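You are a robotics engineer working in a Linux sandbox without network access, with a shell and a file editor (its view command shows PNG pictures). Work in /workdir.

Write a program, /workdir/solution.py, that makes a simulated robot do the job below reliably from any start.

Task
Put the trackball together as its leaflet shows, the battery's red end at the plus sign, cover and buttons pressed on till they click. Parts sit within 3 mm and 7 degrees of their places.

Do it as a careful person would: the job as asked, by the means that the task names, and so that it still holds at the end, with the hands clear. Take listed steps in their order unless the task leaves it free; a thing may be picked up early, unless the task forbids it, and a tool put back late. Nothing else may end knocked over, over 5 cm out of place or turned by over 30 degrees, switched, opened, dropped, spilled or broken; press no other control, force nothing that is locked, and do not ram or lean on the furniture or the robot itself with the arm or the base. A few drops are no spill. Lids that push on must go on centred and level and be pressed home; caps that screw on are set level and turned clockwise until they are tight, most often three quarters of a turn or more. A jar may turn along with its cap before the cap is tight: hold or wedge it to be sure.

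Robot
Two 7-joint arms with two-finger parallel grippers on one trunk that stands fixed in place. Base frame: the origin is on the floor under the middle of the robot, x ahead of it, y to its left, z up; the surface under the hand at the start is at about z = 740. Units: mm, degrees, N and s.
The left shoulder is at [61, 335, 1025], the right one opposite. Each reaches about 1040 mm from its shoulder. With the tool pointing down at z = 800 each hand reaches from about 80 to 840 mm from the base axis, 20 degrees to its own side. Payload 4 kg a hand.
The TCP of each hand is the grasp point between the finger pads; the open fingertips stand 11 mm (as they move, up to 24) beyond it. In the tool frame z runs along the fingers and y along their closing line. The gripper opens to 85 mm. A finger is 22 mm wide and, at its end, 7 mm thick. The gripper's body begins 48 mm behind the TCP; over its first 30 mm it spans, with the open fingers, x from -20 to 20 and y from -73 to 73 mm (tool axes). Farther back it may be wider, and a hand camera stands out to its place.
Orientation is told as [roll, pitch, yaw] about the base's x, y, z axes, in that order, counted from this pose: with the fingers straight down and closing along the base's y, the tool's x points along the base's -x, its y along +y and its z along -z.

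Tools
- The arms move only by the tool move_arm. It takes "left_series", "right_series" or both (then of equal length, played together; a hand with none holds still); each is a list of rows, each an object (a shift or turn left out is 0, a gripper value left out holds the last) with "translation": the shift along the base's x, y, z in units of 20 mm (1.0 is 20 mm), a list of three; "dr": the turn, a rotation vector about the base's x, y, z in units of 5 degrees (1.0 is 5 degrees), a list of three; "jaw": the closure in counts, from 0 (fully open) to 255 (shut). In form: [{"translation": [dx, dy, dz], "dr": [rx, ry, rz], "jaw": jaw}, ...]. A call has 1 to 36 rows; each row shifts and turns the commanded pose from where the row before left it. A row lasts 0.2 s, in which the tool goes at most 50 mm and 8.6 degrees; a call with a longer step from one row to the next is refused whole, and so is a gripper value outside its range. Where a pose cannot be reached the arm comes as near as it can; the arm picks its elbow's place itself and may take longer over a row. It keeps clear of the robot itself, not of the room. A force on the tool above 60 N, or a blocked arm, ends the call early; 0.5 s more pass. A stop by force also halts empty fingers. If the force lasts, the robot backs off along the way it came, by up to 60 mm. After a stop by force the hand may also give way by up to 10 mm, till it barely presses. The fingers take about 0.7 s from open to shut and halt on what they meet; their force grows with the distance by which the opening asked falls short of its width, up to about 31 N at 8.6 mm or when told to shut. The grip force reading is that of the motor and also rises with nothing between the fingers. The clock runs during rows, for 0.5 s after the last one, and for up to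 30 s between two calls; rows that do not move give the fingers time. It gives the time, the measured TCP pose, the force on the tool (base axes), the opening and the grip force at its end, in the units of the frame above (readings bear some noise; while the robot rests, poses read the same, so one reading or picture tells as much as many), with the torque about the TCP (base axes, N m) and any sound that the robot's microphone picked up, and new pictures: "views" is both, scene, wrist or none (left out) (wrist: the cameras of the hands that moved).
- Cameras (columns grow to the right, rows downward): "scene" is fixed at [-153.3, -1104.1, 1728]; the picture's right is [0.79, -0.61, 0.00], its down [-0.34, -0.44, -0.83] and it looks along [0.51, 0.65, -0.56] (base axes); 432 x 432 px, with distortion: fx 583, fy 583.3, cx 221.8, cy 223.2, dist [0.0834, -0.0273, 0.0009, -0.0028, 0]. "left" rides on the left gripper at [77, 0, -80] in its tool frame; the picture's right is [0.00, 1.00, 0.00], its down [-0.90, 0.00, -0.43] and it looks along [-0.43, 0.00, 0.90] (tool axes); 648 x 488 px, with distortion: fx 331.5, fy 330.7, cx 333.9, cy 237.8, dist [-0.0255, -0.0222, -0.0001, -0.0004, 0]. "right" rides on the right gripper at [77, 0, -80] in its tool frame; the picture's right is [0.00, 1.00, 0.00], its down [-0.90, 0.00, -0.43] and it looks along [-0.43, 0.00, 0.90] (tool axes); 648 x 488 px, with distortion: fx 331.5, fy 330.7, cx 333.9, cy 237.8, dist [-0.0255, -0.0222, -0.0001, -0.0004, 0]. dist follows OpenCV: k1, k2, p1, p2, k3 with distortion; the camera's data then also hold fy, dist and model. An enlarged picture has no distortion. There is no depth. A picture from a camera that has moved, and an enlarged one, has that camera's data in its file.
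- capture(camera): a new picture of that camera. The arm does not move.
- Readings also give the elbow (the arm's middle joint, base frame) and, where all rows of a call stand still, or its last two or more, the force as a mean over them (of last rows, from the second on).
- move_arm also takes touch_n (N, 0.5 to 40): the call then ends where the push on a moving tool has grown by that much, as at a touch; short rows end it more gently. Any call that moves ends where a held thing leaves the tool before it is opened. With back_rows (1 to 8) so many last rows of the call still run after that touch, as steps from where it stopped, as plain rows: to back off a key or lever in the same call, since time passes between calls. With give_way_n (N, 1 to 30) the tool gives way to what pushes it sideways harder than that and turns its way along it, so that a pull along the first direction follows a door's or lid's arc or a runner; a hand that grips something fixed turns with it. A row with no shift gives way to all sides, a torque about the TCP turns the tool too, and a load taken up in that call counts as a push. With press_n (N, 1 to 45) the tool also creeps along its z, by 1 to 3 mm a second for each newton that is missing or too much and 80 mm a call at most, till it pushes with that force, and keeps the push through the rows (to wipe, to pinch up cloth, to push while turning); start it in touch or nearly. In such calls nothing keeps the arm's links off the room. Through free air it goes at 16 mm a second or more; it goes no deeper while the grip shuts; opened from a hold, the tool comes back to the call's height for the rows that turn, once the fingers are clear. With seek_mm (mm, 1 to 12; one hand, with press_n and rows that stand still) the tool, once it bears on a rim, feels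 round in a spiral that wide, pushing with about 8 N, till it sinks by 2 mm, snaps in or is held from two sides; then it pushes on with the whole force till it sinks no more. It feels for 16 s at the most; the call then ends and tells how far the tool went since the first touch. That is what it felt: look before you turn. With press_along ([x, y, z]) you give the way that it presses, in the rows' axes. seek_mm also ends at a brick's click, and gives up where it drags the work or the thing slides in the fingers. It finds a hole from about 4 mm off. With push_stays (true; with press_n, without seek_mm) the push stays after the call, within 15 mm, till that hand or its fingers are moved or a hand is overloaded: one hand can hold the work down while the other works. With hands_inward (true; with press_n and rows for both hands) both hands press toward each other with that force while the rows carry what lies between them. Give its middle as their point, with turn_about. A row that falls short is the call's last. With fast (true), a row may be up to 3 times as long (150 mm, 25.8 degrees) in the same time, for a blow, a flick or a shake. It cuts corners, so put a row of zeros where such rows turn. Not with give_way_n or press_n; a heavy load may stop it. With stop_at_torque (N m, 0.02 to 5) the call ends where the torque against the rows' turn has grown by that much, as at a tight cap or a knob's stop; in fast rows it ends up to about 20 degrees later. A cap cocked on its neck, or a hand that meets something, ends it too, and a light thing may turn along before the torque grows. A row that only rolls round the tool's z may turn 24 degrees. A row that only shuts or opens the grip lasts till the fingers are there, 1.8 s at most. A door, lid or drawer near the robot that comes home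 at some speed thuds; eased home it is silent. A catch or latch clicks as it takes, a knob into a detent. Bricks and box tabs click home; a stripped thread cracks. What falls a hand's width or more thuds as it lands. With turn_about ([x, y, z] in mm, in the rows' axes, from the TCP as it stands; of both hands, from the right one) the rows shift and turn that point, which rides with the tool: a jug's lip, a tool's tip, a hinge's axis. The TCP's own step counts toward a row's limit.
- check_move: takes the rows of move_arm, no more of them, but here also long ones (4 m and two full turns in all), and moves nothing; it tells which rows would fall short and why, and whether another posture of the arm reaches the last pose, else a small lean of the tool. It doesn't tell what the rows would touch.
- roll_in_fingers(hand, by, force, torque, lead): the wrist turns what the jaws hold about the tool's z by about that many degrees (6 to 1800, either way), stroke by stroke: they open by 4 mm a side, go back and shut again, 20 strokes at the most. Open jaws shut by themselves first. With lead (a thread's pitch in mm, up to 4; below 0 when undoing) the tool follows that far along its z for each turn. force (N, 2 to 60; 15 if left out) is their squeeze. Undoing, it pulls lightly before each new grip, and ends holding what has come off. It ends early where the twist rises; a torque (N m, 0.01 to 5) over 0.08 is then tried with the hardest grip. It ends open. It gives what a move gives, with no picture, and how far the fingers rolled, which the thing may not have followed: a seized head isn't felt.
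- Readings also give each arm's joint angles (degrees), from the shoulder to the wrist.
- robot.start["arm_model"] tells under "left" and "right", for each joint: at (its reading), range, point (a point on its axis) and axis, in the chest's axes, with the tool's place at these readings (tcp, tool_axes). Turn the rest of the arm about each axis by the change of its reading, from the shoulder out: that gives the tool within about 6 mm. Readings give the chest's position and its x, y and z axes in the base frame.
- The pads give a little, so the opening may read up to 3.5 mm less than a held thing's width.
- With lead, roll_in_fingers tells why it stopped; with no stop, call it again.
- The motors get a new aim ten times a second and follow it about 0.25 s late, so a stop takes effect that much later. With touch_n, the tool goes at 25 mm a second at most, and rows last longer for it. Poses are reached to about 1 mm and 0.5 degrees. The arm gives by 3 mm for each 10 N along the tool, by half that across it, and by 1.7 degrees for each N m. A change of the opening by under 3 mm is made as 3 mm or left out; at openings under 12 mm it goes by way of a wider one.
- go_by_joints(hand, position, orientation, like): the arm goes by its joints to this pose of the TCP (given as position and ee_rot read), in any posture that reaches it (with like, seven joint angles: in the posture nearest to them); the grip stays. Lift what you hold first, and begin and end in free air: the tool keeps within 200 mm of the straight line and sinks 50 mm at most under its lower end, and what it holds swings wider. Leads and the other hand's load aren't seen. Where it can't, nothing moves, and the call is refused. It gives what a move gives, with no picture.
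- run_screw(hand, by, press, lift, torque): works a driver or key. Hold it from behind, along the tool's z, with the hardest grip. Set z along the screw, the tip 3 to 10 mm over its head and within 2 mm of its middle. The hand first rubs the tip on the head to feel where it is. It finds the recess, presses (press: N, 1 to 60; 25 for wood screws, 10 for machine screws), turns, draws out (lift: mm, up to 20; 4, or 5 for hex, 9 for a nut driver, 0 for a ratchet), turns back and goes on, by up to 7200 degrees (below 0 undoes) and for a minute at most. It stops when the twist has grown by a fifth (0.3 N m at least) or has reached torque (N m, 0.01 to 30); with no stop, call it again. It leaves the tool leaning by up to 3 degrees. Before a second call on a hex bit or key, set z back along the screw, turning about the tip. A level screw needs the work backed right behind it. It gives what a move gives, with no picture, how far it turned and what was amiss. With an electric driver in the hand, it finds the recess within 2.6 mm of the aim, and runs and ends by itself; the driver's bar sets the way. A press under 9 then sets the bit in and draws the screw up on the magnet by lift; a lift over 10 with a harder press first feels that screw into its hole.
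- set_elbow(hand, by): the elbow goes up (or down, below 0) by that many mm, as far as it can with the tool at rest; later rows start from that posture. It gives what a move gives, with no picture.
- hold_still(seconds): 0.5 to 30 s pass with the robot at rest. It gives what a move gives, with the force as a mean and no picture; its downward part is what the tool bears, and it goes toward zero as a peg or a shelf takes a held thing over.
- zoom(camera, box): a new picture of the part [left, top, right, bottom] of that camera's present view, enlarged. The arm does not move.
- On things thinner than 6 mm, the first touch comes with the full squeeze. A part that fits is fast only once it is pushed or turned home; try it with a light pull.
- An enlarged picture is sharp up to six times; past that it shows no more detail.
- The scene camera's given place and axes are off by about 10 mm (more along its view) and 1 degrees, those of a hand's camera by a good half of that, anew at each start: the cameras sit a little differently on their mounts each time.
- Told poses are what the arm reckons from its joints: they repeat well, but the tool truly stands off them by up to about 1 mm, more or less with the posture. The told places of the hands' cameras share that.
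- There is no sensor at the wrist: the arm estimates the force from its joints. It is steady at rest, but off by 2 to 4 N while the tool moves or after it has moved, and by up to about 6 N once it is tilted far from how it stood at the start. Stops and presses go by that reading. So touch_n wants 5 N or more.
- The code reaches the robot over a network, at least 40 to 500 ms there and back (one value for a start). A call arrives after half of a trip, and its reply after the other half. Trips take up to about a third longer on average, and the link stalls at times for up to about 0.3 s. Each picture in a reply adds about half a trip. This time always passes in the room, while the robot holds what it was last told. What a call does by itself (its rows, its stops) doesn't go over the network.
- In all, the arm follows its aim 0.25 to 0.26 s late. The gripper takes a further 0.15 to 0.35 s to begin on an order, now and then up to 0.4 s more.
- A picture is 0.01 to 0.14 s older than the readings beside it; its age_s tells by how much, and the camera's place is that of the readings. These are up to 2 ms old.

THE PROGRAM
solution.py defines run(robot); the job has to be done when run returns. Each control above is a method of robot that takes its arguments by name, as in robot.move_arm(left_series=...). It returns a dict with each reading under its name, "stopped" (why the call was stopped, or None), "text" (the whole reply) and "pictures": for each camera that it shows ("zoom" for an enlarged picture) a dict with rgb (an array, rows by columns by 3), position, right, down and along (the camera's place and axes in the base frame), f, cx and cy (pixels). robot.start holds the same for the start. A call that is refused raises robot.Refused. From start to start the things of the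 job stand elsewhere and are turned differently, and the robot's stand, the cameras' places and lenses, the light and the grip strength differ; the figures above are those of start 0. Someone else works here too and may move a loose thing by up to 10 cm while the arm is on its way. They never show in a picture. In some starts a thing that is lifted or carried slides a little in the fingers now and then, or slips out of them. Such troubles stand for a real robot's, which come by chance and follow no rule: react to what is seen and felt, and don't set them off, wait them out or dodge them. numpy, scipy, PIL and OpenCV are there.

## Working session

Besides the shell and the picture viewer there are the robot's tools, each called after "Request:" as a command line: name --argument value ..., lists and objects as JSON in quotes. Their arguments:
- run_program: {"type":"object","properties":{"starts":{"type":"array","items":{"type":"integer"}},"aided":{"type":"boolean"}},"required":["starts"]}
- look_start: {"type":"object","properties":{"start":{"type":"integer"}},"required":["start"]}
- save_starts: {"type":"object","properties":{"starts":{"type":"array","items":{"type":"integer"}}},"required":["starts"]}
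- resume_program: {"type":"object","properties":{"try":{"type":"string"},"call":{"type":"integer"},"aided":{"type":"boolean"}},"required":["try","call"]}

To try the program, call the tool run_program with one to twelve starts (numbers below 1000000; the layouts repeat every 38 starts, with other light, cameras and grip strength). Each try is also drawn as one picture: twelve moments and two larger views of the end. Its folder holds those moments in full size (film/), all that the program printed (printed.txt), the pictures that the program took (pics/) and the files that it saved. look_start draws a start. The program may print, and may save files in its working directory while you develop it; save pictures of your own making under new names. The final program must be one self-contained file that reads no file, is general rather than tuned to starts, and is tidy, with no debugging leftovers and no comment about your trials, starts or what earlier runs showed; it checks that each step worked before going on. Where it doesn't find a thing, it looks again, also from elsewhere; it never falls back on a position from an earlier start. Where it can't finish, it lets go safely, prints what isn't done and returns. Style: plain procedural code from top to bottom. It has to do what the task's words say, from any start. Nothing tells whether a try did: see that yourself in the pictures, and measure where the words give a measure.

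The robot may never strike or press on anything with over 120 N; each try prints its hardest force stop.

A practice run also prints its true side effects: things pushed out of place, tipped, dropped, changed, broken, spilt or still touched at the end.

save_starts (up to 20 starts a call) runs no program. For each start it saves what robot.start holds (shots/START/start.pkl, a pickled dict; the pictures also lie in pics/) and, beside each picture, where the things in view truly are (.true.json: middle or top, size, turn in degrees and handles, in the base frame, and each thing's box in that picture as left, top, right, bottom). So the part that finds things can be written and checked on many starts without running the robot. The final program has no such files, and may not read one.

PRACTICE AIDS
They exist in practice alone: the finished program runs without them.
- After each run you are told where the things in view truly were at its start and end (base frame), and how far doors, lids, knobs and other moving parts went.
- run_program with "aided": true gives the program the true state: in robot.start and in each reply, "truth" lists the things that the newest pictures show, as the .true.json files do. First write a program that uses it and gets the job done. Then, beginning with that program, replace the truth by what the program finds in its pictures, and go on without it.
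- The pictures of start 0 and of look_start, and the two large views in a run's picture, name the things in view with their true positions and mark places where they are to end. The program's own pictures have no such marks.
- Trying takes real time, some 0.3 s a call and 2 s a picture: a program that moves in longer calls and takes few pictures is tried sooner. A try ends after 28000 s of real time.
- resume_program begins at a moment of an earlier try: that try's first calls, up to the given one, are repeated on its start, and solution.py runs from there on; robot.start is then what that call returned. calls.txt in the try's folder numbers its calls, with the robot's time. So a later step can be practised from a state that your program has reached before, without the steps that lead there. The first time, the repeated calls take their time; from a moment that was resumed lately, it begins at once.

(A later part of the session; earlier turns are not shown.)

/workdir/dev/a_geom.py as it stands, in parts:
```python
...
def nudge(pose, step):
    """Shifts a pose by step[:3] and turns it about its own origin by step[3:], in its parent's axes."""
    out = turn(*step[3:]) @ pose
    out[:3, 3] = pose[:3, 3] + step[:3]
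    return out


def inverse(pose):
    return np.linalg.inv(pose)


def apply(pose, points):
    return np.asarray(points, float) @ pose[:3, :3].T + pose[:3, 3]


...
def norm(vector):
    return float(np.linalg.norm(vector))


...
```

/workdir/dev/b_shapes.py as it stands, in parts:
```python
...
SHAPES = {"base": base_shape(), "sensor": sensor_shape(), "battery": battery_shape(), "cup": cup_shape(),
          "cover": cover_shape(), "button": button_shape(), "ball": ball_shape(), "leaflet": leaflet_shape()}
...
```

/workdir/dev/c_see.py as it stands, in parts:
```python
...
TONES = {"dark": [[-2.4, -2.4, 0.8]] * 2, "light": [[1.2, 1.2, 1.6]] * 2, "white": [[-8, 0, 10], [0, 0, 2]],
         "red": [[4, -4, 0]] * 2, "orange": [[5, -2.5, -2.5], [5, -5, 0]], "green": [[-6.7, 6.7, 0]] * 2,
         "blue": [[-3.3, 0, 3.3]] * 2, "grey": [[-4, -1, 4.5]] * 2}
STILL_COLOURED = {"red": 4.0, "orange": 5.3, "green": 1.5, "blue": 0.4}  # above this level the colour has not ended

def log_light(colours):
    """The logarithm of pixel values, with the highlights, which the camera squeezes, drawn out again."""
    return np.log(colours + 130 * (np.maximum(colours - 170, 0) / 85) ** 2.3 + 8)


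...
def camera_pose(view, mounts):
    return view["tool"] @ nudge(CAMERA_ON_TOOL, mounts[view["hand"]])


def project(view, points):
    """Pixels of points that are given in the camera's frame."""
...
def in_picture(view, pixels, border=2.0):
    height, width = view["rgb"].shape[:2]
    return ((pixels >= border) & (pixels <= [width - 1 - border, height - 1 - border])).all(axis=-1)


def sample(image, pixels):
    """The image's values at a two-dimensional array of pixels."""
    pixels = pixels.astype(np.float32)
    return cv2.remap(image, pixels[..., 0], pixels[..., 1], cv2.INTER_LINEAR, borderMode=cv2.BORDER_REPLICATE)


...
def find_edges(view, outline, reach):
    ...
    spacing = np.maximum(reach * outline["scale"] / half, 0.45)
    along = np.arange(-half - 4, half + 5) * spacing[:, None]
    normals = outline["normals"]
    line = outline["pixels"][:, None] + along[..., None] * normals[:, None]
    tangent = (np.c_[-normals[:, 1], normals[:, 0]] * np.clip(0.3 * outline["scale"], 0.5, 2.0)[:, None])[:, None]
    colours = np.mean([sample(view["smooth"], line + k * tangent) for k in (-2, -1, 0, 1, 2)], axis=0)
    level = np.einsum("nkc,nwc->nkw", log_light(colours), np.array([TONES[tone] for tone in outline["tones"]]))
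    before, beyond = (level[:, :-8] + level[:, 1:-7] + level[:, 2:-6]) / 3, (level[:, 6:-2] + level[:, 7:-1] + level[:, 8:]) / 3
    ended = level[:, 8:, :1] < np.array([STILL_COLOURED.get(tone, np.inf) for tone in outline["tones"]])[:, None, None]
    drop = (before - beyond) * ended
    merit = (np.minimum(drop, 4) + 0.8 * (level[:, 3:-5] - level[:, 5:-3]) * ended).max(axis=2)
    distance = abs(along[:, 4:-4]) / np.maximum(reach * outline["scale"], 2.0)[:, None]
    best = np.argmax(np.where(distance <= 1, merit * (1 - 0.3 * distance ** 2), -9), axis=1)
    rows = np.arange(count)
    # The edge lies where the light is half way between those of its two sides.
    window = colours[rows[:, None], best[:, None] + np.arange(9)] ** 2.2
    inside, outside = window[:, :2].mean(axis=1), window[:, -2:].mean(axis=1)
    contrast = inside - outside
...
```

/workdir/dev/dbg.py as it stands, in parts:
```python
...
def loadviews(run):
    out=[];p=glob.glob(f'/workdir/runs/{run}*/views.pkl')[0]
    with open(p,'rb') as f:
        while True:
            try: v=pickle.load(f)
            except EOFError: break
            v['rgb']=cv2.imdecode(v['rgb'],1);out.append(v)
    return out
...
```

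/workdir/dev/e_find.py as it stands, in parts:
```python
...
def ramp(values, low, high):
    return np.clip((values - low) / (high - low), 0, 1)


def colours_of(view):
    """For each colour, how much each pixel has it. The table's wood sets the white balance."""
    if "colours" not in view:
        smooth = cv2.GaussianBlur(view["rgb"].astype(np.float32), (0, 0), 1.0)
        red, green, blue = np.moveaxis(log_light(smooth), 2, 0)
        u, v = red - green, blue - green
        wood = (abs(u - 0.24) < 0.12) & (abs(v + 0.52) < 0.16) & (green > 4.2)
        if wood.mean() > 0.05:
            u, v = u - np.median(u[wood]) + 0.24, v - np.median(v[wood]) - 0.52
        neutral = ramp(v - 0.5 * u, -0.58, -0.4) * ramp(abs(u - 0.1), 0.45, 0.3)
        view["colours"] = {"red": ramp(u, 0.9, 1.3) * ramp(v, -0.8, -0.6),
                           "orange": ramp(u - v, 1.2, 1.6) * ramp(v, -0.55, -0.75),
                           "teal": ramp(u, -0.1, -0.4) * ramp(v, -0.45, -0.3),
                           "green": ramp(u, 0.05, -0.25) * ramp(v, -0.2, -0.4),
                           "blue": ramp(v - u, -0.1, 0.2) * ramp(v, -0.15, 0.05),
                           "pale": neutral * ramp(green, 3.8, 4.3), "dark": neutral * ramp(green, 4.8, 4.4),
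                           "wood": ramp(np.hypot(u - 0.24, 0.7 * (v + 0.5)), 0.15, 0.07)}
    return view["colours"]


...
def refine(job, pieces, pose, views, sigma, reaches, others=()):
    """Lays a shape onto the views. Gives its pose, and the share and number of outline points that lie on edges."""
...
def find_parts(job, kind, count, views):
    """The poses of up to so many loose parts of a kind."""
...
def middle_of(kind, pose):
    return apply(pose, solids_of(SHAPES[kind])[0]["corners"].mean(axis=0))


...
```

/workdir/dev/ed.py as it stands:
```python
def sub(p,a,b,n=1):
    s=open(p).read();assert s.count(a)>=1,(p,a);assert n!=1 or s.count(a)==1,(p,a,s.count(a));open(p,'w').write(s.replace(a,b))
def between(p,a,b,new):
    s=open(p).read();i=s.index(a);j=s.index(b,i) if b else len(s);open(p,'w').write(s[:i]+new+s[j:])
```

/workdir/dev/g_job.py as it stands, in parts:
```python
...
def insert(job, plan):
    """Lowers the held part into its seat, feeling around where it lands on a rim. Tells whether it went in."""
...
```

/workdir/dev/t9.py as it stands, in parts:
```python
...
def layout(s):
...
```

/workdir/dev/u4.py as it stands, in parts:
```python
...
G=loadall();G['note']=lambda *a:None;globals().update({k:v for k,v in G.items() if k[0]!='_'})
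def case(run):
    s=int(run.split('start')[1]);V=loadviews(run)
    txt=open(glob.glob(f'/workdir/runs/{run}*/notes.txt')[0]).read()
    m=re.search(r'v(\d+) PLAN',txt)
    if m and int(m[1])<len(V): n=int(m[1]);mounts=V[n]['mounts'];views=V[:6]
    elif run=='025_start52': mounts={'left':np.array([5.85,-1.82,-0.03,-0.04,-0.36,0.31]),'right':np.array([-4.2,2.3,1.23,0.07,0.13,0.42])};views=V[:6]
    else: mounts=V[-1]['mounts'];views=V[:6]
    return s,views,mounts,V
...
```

View /tmp/a.png

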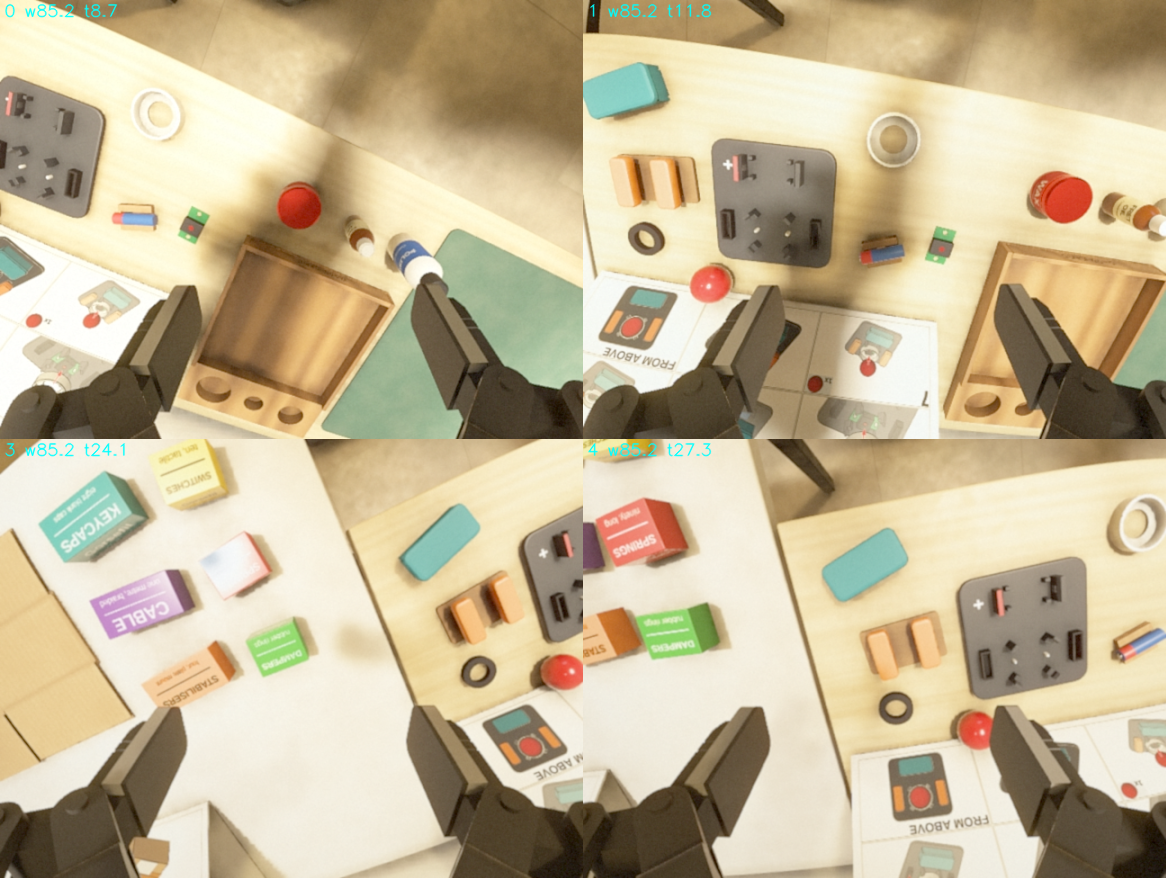

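```bash
cd /workdir/dev && ls ../runs | tr '\n' ' '; sed -n 1,20p t9.py; cat > u6.py <<'E'
from u4 import *
def uv(view):
    smooth = cv2.GaussianBlur(view["rgb"].astype(np.float32), (0, 0), 1.0)
    red, green, blue = np.moveaxis(log_light(smooth), 2, 0)
    u, v = red - green, blue - green
    wood = (abs(u - 0.24) < 0.12) & (abs(v + 0.52) < 0.16) & (green > 4.2)
    w=(wood.mean(),np.median(u[wood]),np.median(v[wood]),np.median(green[wood]))
    if wood.mean() > 0.05:
        u, v = u - np.median(u[wood]) + 0.24, v - np.median(v[wood]) - 0.52
    return np.dstack([u,v,green,smooth[...,0]]),w
for run in sys.argv[1:]:
    s,views,mounts,V=case(run);T=t9.layout(s%38)
    B=[p['pose'] for p in T['loose'] if p['kind']=='button' and p['pose'][2,2]>0.9]
    out=[];W=[]
    for v in views:
        im,w=uv(v);W.append(w)
        for b in B:
            P=apply(b,[[x,y,22] for x in (-15,-8,0,8,15) for y in (-3,0,3)])
            px=project(v,apply(inverse(camera_pose(v,mounts)),P))
            if in_picture(v,px).all(): out.append(np.median(sample(im,px[None])[0],axis=0))
    out=np.array(out)
    if len(out): print(run,'wood',np.median(W,axis=0),'button',np.median(out,axis=0),'u range',np.percentile(out[:,0],[15,85]))
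E
python3 u6.py $(ls ../runs | grep -E "^0(25|31|2[0-4])_start")
```

```text
002_start1 004_start1 005_start1 006_start10 007_start39 008_start39 009_start0 009_start13 010_start10 010_start17 010_start19 010_start2 010_start22 010_start23 010_start25 010_start29 010_start5 010_start6 010_start7 010_start9 011_start2 012_start2 013_start2 014_start2 015_start2 016_start2 017_start2 018_start2 019_start2 020_start1 020_start2 021_start0 021_start10 021_start13 021_start5 021_start6 022_start0 022_start10 022_start13 022_start22 023_start10 023_start22 023_start5 024_start1 024_start19 024_start7 024_start9 025_start41 025_start42 025_start46 025_start48 025_start49 025_start50 025_start52 025_start53 030_start48 031_start100 031_start105 031_start109 031_start24 031_start48 031_start52 from dbg import *
import time
G=load('a_geom','b_shapes','c_see','d_move','e_find','f_plan');globals().update({k:v for k,v in G.items() if k[0]!='_'})
KIND={'trackball base':'base','sensor board':'sensor','blue battery':'battery','bearing cup':'cup','palm cover':'cover','click button':'button','trackball ball':'ball'}
def layout(s):
    th={}
    for c in ['scene','left','right']:
        for o in json.load(open(f'/workdir/shots/{s}/pics/000_{c}.true.json'))['things']: th[(o['name'],tuple(o['centre']))]=o
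    job={'loose':[],'fitted':[],'failed grips':[],'room':np.full(MAP_SIZE,99.),'headroom':np.full(MAP_SIZE,99.),'leaflets':[]}
    for o in th.values():
        k=KIND.get(o['name'])
        if o['name']=='trackball leaflet': job['leaflets']=[shift(o['centre'][0]-96,o['centre'][1],740)]
        if not k: continue
        P=shift(*o['centre'][:2],o['centre'][2] if k in('ball','battery') else o['foot_top_z'][0])@turn(z=o['yaw']+(90 if k=='button' else 0))
        if k=='button' and o['tilt']>80: P=shift(*o['centre'][:2],750)@turn(z={567:-59,601:-28.5}[o['centre'][0]] if s==10 else 7)@turn(x=90)@shift(z=-11)
        if k=='base': job['base']=P
        else: job['loose'].append({'kind':k,'pose':plain(k,P)})
    if not job['leaflets']: job['leaflets']=[shift(max(job['base'][0,3]+85,max(p['pose'][0,3] for p in job['loose'])+24),job['base'][1,3],740)]
    borne=[*apply(job["base"], layers((rounded(110, 118), 0))), *(part["pose"][:3, 3] for part in job["loose"])]
    job["work area"]=cv2.convexHull(np.float32(borne)[:, :2].copy())
020_start1 wood [ 0.29  0.27 -0.53  4.77] button [  0.76  -1.15   4.46 173.96] u range [0.72 0.8 ]
020_start2 wood [ 0.3   0.25 -0.5   4.74] button [  0.79  -1.29   4.37 164.22] u range [0.75 0.85]
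021_start0 wood [ 0.31  0.23 -0.5   4.81] button [  0.83  -1.37   4.43 178.65] u range [0.78 0.89]
021_start13 wood [ 0.29  0.24 -0.48  4.83] button [  0.8   -1.16   4.57 193.85] u range [0.74 0.83]
021_start5 wood [ 0.27  0.22 -0.54  4.68] button [  0.76  -1.17   4.42 171.86] u range [0.73 0.8 ]
021_start6 wood [ 0.28  0.23 -0.45  4.98] button [  0.81  -1.26   4.63 197.01] u range [0.77 0.85]
022_start0 wood [ 0.31  0.23 -0.5   4.81] button [  0.83  -1.38   4.44 178.07] u range [0.78 0.89]
022_start13 wood [ 0.29  0.24 -0.48  4.82] button [  0.8   -1.16   4.57 194.98] u range [0.74 0.83]
022_start22 wood [ 0.27  0.28 -0.52  4.77] button [  0.79  -1.19   4.41 164.26] u range [0.71 0.84]
023_start22 wood [ 0.27  0.28 -0.52  4.77] button [  0.79  -1.18   4.41 164.29] u range [0.71 0.83]
023_start5 wood [ 0.28  0.22 -0.54  4.68] button [  0.76  -1.18   4.42 172.19] u range [0.73 0.8 ]
024_start1 wood [ 0.27  0.27 -0.5   4.8 ] button [  0.34  -0.56   4.43 113.85] u range [0.27 0.41]
024_start19 wood [ 0.27  0.27 -0.5   4.8 ] button [  0.79  -1.19   4.52 193.88] u range [0.76 0.82]
024_start7 wood [ 0.29  0.24 -0.51  4.72] button [  0.81  -1.29   4.2  135.3 ] u range [0.77 0.86]
024_start9 wood [ 0.27  0.21 -0.49  4.79] button [  0.81  -1.32   4.26 151.14] u range [0.71 0.85]
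025_start41 wood [ 0.26  0.24 -0.48  4.89] button [  0.76  -1.09   4.5  179.55] u range [0.71 0.83]
025_start42 wood [ 0.29  0.25 -0.49  4.74] button [  0.78  -1.11   4.46 177.85] u range [0.73 0.84]
025_start46 wood [ 0.29  0.27 -0.51  4.82] button [  0.76  -1.19   4.53 191.82] u range [0.71 0.79]
025_start49 wood [ 0.24  0.25 -0.54  4.58] button [  0.81  -1.25   4.23 147.53] u range [0.78 0.87]
025_start50 wood [ 0.28  0.25 -0.55  4.82] button [  0.77  -1.12   4.53 185.59] u range [0.73 0.78]
025_start52 wood [ 0.39  0.25 -0.47  5.17] button [  0.64  -0.63   5.19 242.58] u range [0.5  0.78]
025_start53 wood [ 0.29  0.26 -0.49  4.79] button [  0.8   -1.28   4.38 169.15] u range [0.76 0.9 ]
031_start100 wood [ 0.3   0.27 -0.52  5.06] button [  0.75  -0.65   5.2  254.36] u range [0.6 0.9]
031_start105 wood [ 0.29  0.2  -0.51  4.77] button [  0.8   -1.15   4.56 192.58] u range [0.74 0.83]
031_start109 wood [ 0.35  0.22 -0.49  5.1 ] button [  0.69  -0.66   5.09 233.03] u range [0.54 0.8 ]
031_start24 wood [ 0.39  0.23 -0.48  5.03] button [  0.77  -1.12   4.88 229.13] u range [0.73 0.96]
031_start52 wood [ 0.4   0.25 -0.47  5.17] button [  0.64  -0.63   5.19 242.56] u range [0.5  0.78]
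```

```bash
cd /workdir/dev && cat > u7.py <<'E'
from u4 import *
def uv(view):
    smooth = cv2.GaussianBlur(view["rgb"].astype(np.float32), (0, 0), 1.0)
    red, green, blue = np.moveaxis(log_light(smooth), 2, 0)
    u, v = red - green, blue - green
    wood = (abs(u - 0.24) < 0.12) & (abs(v + 0.52) < 0.16) & (green > 4.2)
    if wood.mean() > 0.05:
        u, v = u - np.median(u[wood]) + 0.24, v - np.median(v[wood]) - 0.52
    return u,v,green
ims=[]
for run,k in [('031_start52',1),('031_start100',1),('025_start50',1)]:
    V=loadviews(run);v=V[k];u,w,g=uv(v)
    ims+=[v['rgb'][...,::-1].copy(),cv2.applyColorMap(np.clip(u*255,0,255).astype('uint8'),cv2.COLORMAP_JET),cv2.applyColorMap(np.clip(-w*170,0,255).astype('uint8'),cv2.COLORMAP_JET)]
ims=[cv2.resize(i,None,fx=0.7,fy=0.7,interpolation=cv2.INTER_AREA) for i in ims]
cv2.imwrite('/tmp/a.png',np.vstack([np.hstack(ims[i:i+3]) for i in range(0,9,3)]))
E
python3 u7.py
```

```text
(no output)
```

View /tmp/a.png

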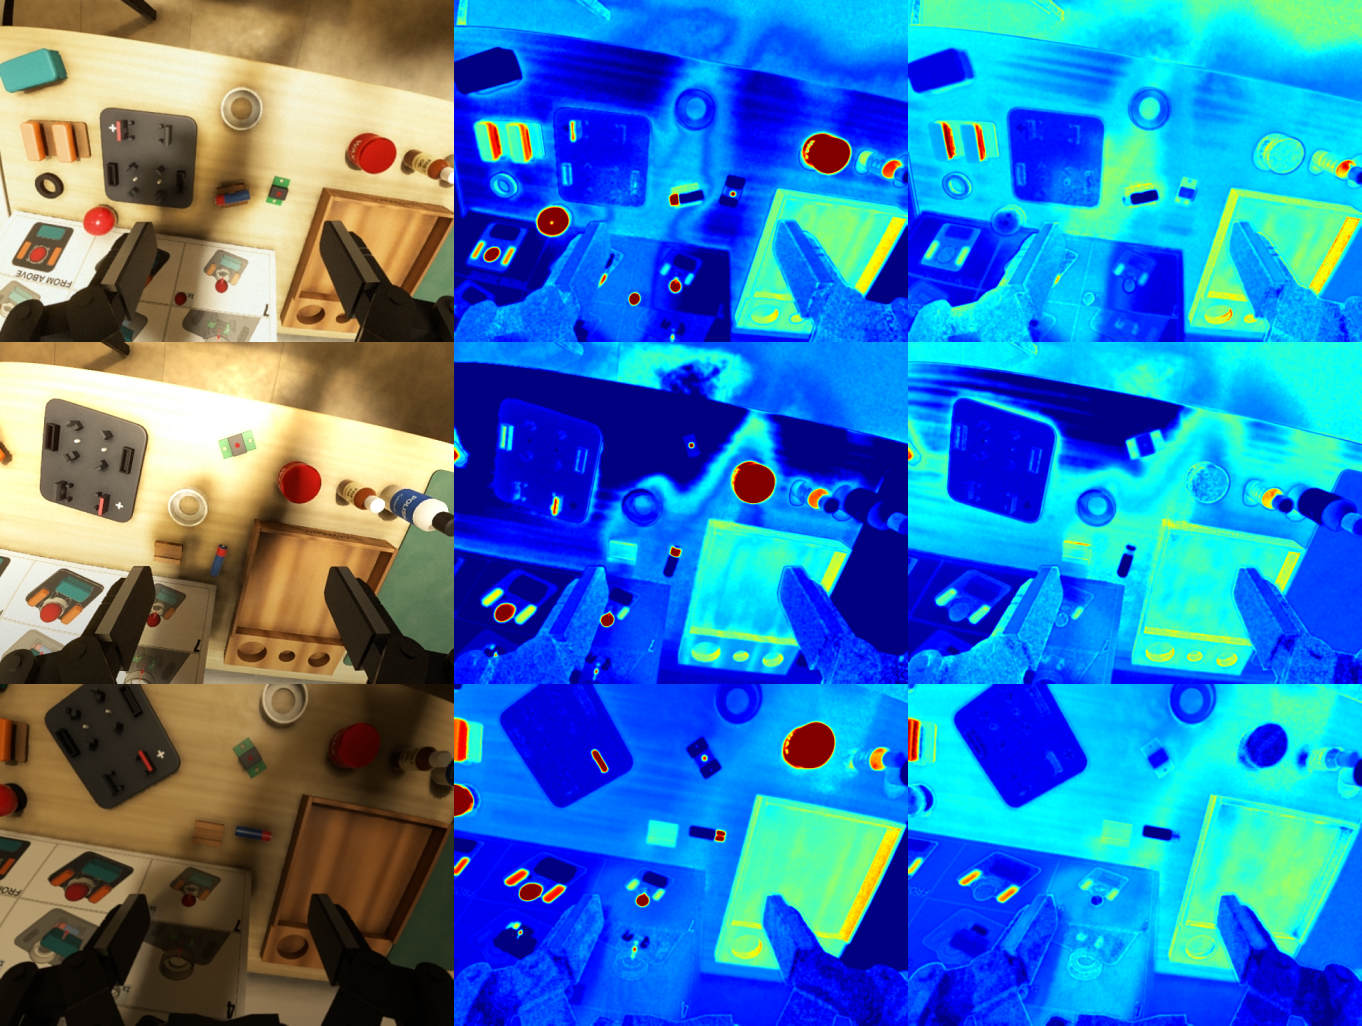

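```bash
cd /workdir/dev && cp -r /workdir/dev /tmp/dev_bak4 && R="021_start0 021_start13 021_start5 021_start6 022_start10 022_start22 024_start19 024_start7 024_start9 025_start41 025_start42 025_start46 025_start49 025_start50 025_start53 031_start100 031_start105 031_start109 031_start24 031_start48 031_start52"; echo $R > /tmp/R; cat > u8.py <<'E'
from u4 import *
def test2(run):
    s,views,mounts,V=case(run);T=t9.layout(s%38)
    job={'mounts':mounts,'leaflets':T['leaflets'],'work area':None,'fitted':[],'loose':[],'base':T['base'],'mistaken':[]}
    r=[];G['note']=lambda *a:r.append(a)
    kind='button'
    P=find_parts(job,kind,2,views);tr=[middle_of(kind,p['pose']) for p in T['loose'] if p['kind']==kind]
    cand=[(min(norm(a[1][:2]-t[:2]) for t in tr) if tr else 0,a[3],a[5],a[2][2]) for a in r if a[0]=='  candidate']
    return run+' err '+','.join('%.1f'%min([norm(middle_of(kind,p)-t) for t in tr] or [-1]) for p in P)+' true '+' '.join('%d/%d/%d'%(100*c[1],100*c[2],np.degrees(np.arccos(c[3]))) for c in cand if c[0]<14)+' | false '+' '.join('%d/%d'%(100*c[1],100*c[2]) for c in sorted(cand,key=lambda c:-c[1]*c[2]**.5) if c[0]>=14)[:30]
if __name__=='__main__':
    from multiprocessing import Pool
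    with Pool(2) as p:
        for o in p.imap(test2,sys.argv[1:]): print(o,flush=True)
E
time python3 u8.py $(cat /tmp/R)
python3 - <<'E'
import sys;sys.path.insert(0,'/workdir/dev')
from ed import *
sub('c_see.py','''"orange": [[5, -2.5, -2.5], [5, -5, 0]]''','''"orange": [[5, -2.5, -2.5], [6, -8, 2]]''')
sub('c_see.py','''STILL_COLOURED = {"red": 4.0, "orange": 5.3, "green": 1.5, "blue": 0.4}  # above this level the colour has not ended''',
'''# Above either of these levels the colour has not ended.
STILL_COLOURED = {"red": (4.0, 4.0), "orange": (5.3, 1.8), "green": (1.5, 1.5), "blue": (0.4, 0.4)}''')
sub('c_see.py','''    ended = level[:, 8:, :1] < np.array([STILL_COLOURED.get(tone, np.inf) for tone in outline["tones"]])[:, None, None]
''','''    limits = np.array([STILL_COLOURED.get(tone, (np.inf, np.inf)) for tone in outline["tones"]])
    ended = np.all(level[:, 8:] < limits[:, None], axis=2, keepdims=True)
''')
sub('e_find.py','''"orange": ramp(u - v, 1.2, 1.6) * ramp(v, -0.55, -0.75),''','''"orange": np.maximum(ramp(u, 0.56, 0.72) * ramp(v, -0.55, -0.75),
                                                ramp(u + 0.6 * v, 0.06, 0.18) * ramp(u, 1.0, 0.85) * ramp(v, -0.2, -0.35)),''')
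E
time python3 u8.py $(cat /tmp/R)
```

```text
021_start0 err 1.1,0.7 true 96/84/5 93/78/4 | false 76/52 50/73 51/52 40/59
021_start13 err 1.7,1.8 true 87/82/4 94/80/6 75/47/61 74/46/63 | false 
021_start5 err 0.6,1.5 true 86/83/3 93/81/4 49/44/5 44/41/4 44/41/3 51/40/6 | false 
021_start6 err 0.7,7.2 true 92/84/4 92/83/17 49/48/6 56/45/7 50/44/4 | false 45/49
022_start10 err 1.2,0.8 true  | false 92/56 88/60 40/57 43/45
022_start22 err 1.3,9.5 true 88/87/5 79/59/91 47/46/5 | false 47/43 48/37 41/42
024_start19 err 1.0,1.0 true 89/83/1 91/79/2 | false 59/50 51/53 48/45 42/55 41/58
024_start7 err 0.8,0.7 true 93/84/1 89/80/2 | false 53/51 48/51 43/56 41/50
024_start9 err 0.3,1.4 true 84/84/0 92/77/0 | false 48/57 43/58 42/56 40/49 40/49
025_start41 err 0.4,0.4 true 85/87/5 87/79/5 44/45/1 | false 48/48 42/55
025_start42 err 0.5,0.5 true 94/86/1 90/82/3 52/45/1 49/43/4 46/42/5 43/41/2 | false 50/59
025_start46 err 1.9,1.1 true 86/86/1 98/84/1 59/47/0 45/47/1 | false 61/51 50/59 50/52 46/55
025_start49 err 0.3,0.4 true 87/84/1 93/81/3 | false 54/49 46/62 48/57 40/53
025_start50 err 1.3,0.6 true 95/87/1 87/86/3 73/47/9 | false 59/51 51/51 50/48 45/52 41/59
025_start53 err 1.0,1.0 true 90/85/1 73/81/2 57/49/1 | false 45/50 41/49
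031_start100 err 1.0,1.0 true 79/49/3 88/34/1 | false 58/57 46/31 42/37 41/30
031_start105 err 0.6,0.4 true 90/88/1 88/85/3 | false 52/49 50/52 50/47 44/57 44/54
031_start109 err 0.7,0.2 true 80/47/6 93/40/3 | false 70/45 52/45
031_start24 err 1.2,1.8 true 71/73/1 84/64/4 | false 47/53 40/62 44/51 42/54
031_start48 err 0.9,0.8 true  | false 93/60 94/55 47/51 41/57 40/47 
031_start52 err 0.6,554.3 true 66/41/1 73/37/4 62/48/22 70/47/13 | false 68/50 67/50 63/48 64/38 51/53 
021_start0 err 1.1,0.9 true 96/83/5 88/77/4 73/49/64 | false 55/58 48/71 50/50 42/70
021_start13 err 1.8,1.8 true 95/81/6 76/78/4 75/48/61 | false 66/50 67/47 64/50
021_start5 err 0.6,1.5 true 83/82/3 86/79/5 40/41/5 | false 48/49
021_start6 err 7.3,0.8 true 88/81/3 91/81/17 48/47/7 | false 61/46 45/47
022_start10 err 1.2,0.8 true  | false 93/59 88/62 74/67 73/65 76/57 
022_start22 err 1.3,9.5 true 83/80/4 79/56/91 41/42/3 | false 43/44 42/43 41/44
024_start19 err 1.0,0.9 true 91/82/2 83/80/3 | false 58/50 48/51 42/59 40/62
024_start7 err 0.7,0.7 true 93/83/1 81/77/3 92/51/3 | false 48/52
024_start9 err 0.3,1.4 true 82/80/2 93/75/0 | false 43/62 48/48
025_start41 err 0.1,0.5 true 83/80/10 78/77/3 | false 41/57 41/51 41/49
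025_start42 err 0.5,0.5 true 89/82/1 87/78/2 | false 71/52 58/52 56/54 47/62 48/56 
025_start46 err 1.9,1.0 true 91/84/1 82/82/0 | false 61/50 46/61 48/51 43/51 41/52 
025_start49 err 0.2,0.4 true 76/77/0 78/75/2 | false 69/56 64/54 63/55 54/59 44/58
025_start50 err 1.3,0.6 true 88/83/2 89/82/2 | false 58/50 55/50 52/52 48/50 44/59 
025_start53 err 0.9,1.0 true 74/82/2 74/77/2 41/45/7 | false 44/50
031_start100 err 1.0,1.2 true 87/82/1 82/76/2 82/47/1 62/46/3 | false 63/59 61/56
031_start105 err 0.6,0.4 true 88/84/1 88/82/2 | false 66/50 51/51 50/50 48/51 45/58 
031_start109 err 0.5,0.6 true 92/72/2 77/68/5 51/39/3 | false 59/48
031_start24 err 1.2,1.9 true 71/80/0 84/78/4 | false 59/53 56/47 41/55 42/50
031_start48 err 0.9,0.8 true  | false 94/61 94/59 74/67 72/58 71/55 
031_start52 err 0.7,0.8 true 74/78/0 76/77/1 44/42/1 44/40/3 | false 77/55 55/47 41/51
real	1m5.426s
user	1m49.100s
sys	0m1.178s

real	0m49.893s
user	1m32.860s
sys	0m0.949s
```

```bash
cd /workdir/dev && cat > u9.py <<'E'
from u4 import *
VAR={'old':([[5,-2.5,-2.5],[5,-5,0]],(5.3,99)),'new':([[5,-2.5,-2.5],[6,-8,2]],(5.3,1.8)),'new2':([[5,-2.5,-2.5],[6,-8,2]],(5.3,2.2)),'new3':([[5,-2.5,-2.5],[6,-8,2]],(5.3,99)),
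'mid':([[5,-2.5,-2.5],[5.5,-6.5,1]],(5.3,2.5)),'u':([[5,-2.5,-2.5],[5,-5,0]],(5.3,2.9))}
def test2(run):
    s,views,mounts,V=case(run);T=t9.layout(s%38)
    job={'mounts':mounts,'leaflets':T['leaflets'],'work area':None,'fitted':[],'loose':[],'base':T['base']}
    B=[p['pose'] for p in T['loose'] if p['kind']=='button' and p['pose'][2,2]>0.9];o=run[4:].ljust(9)
    for name,(t,sc) in VAR.items():
        TONES['orange']=t;STILL_COLOURED['orange']=sc;o+=' |%s'%name
        for b in B:
            pose=refine(job,SHAPES['button'],nudge(b,[2,2,0,0,0,3]),views,[6,6,1,2,2,8],[8,5])[0]
            pose,sh,c=refine(job,SHAPES['button'],pose,views,[3,3,3,6,6,5],[3,2,1.5,1.5])
            o+=' %d/%.1f'%(100*sh,norm((middle_of('button',pose)-middle_of('button',b))))
    return o
if __name__=='__main__':
    from multiprocessing import Pool
    with Pool(2) as p:
        for o in p.imap(test2,sys.argv[1:]): print(o,flush=True)
E
python3 u9.py 021_start0 021_start13 024_start19 024_start7 025_start41 025_start49 025_start53 031_start100 031_start109 031_start24 031_start52
```

```text
start0    |old 93/2.3 95/2.1 |new 88/2.3 97/2.1 |new2 90/2.1 97/2.1 |new3 94/2.2 97/2.1 |mid 91/2.1 96/2.1 |u 92/2.3 95/2.1
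start13   |old 94/1.7 86/2.3 |new 94/1.7 76/2.3 |new2 93/1.7 84/2.3 |new3 94/1.7 87/2.3 |mid 94/1.7 84/2.2 |u 93/1.8 84/2.2
start19   |old 89/1.1 91/1.4 |new 84/1.0 91/1.5 |new2 86/1.1 91/1.4 |new3 89/1.1 91/1.4 |mid 86/1.1 93/1.5 |u 86/1.0 90/1.4
start7    |old 88/1.2 93/1.4 |new 81/1.2 93/1.4 |new2 83/1.1 93/1.4 |new3 90/1.2 93/1.4 |mid 83/1.1 93/1.4 |u 85/1.1 93/1.4
start41   |old 86/0.9 85/0.8 |new 79/0.9 71/0.8 |new2 81/0.8 80/1.0 |new3 86/0.9 83/0.8 |mid 79/0.8 82/1.0 |u 80/0.8 82/0.9
start49   |old 93/0.6 83/0.9 |new 78/0.5 74/1.6 |new2 86/0.6 81/1.6 |new3 93/0.6 83/1.0 |mid 87/0.5 88/1.7 |u 88/0.5 88/1.7
start53   |old 72/1.2 90/1.3 |new 74/1.2 72/1.3 |new2 74/1.2 78/1.3 |new3 73/1.2 89/1.3 |mid 73/1.2 80/1.3 |u 73/1.2 82/1.3
start100  |old 78/0.3 87/0.8 |new 82/0.6 85/0.8 |new2 82/0.5 87/0.8 |new3 80/0.3 85/0.8 |mid 81/0.4 87/0.8 |u 77/0.4 87/0.8
start109  |old 77/0.9 95/0.7 |new 77/0.7 92/0.9 |new2 79/1.1 95/0.7 |new3 78/1.1 95/0.7 |mid 74/0.7 94/0.7 |u 74/0.7 91/0.7
start24   |old 71/1.7 85/1.6 |new 70/1.7 84/1.5 |new2 71/1.7 84/1.6 |new3 71/1.7 85/1.6 |mid 70/1.7 84/1.6 |u 71/1.6 85/1.6
start52   |old 66/0.8 73/1.3 |new 75/1.0 73/1.7 |new2 77/1.1 74/1.7 |new3 78/1.0 74/1.6 |mid 73/0.9 74/1.5 |u 67/0.8 73/1.5
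```

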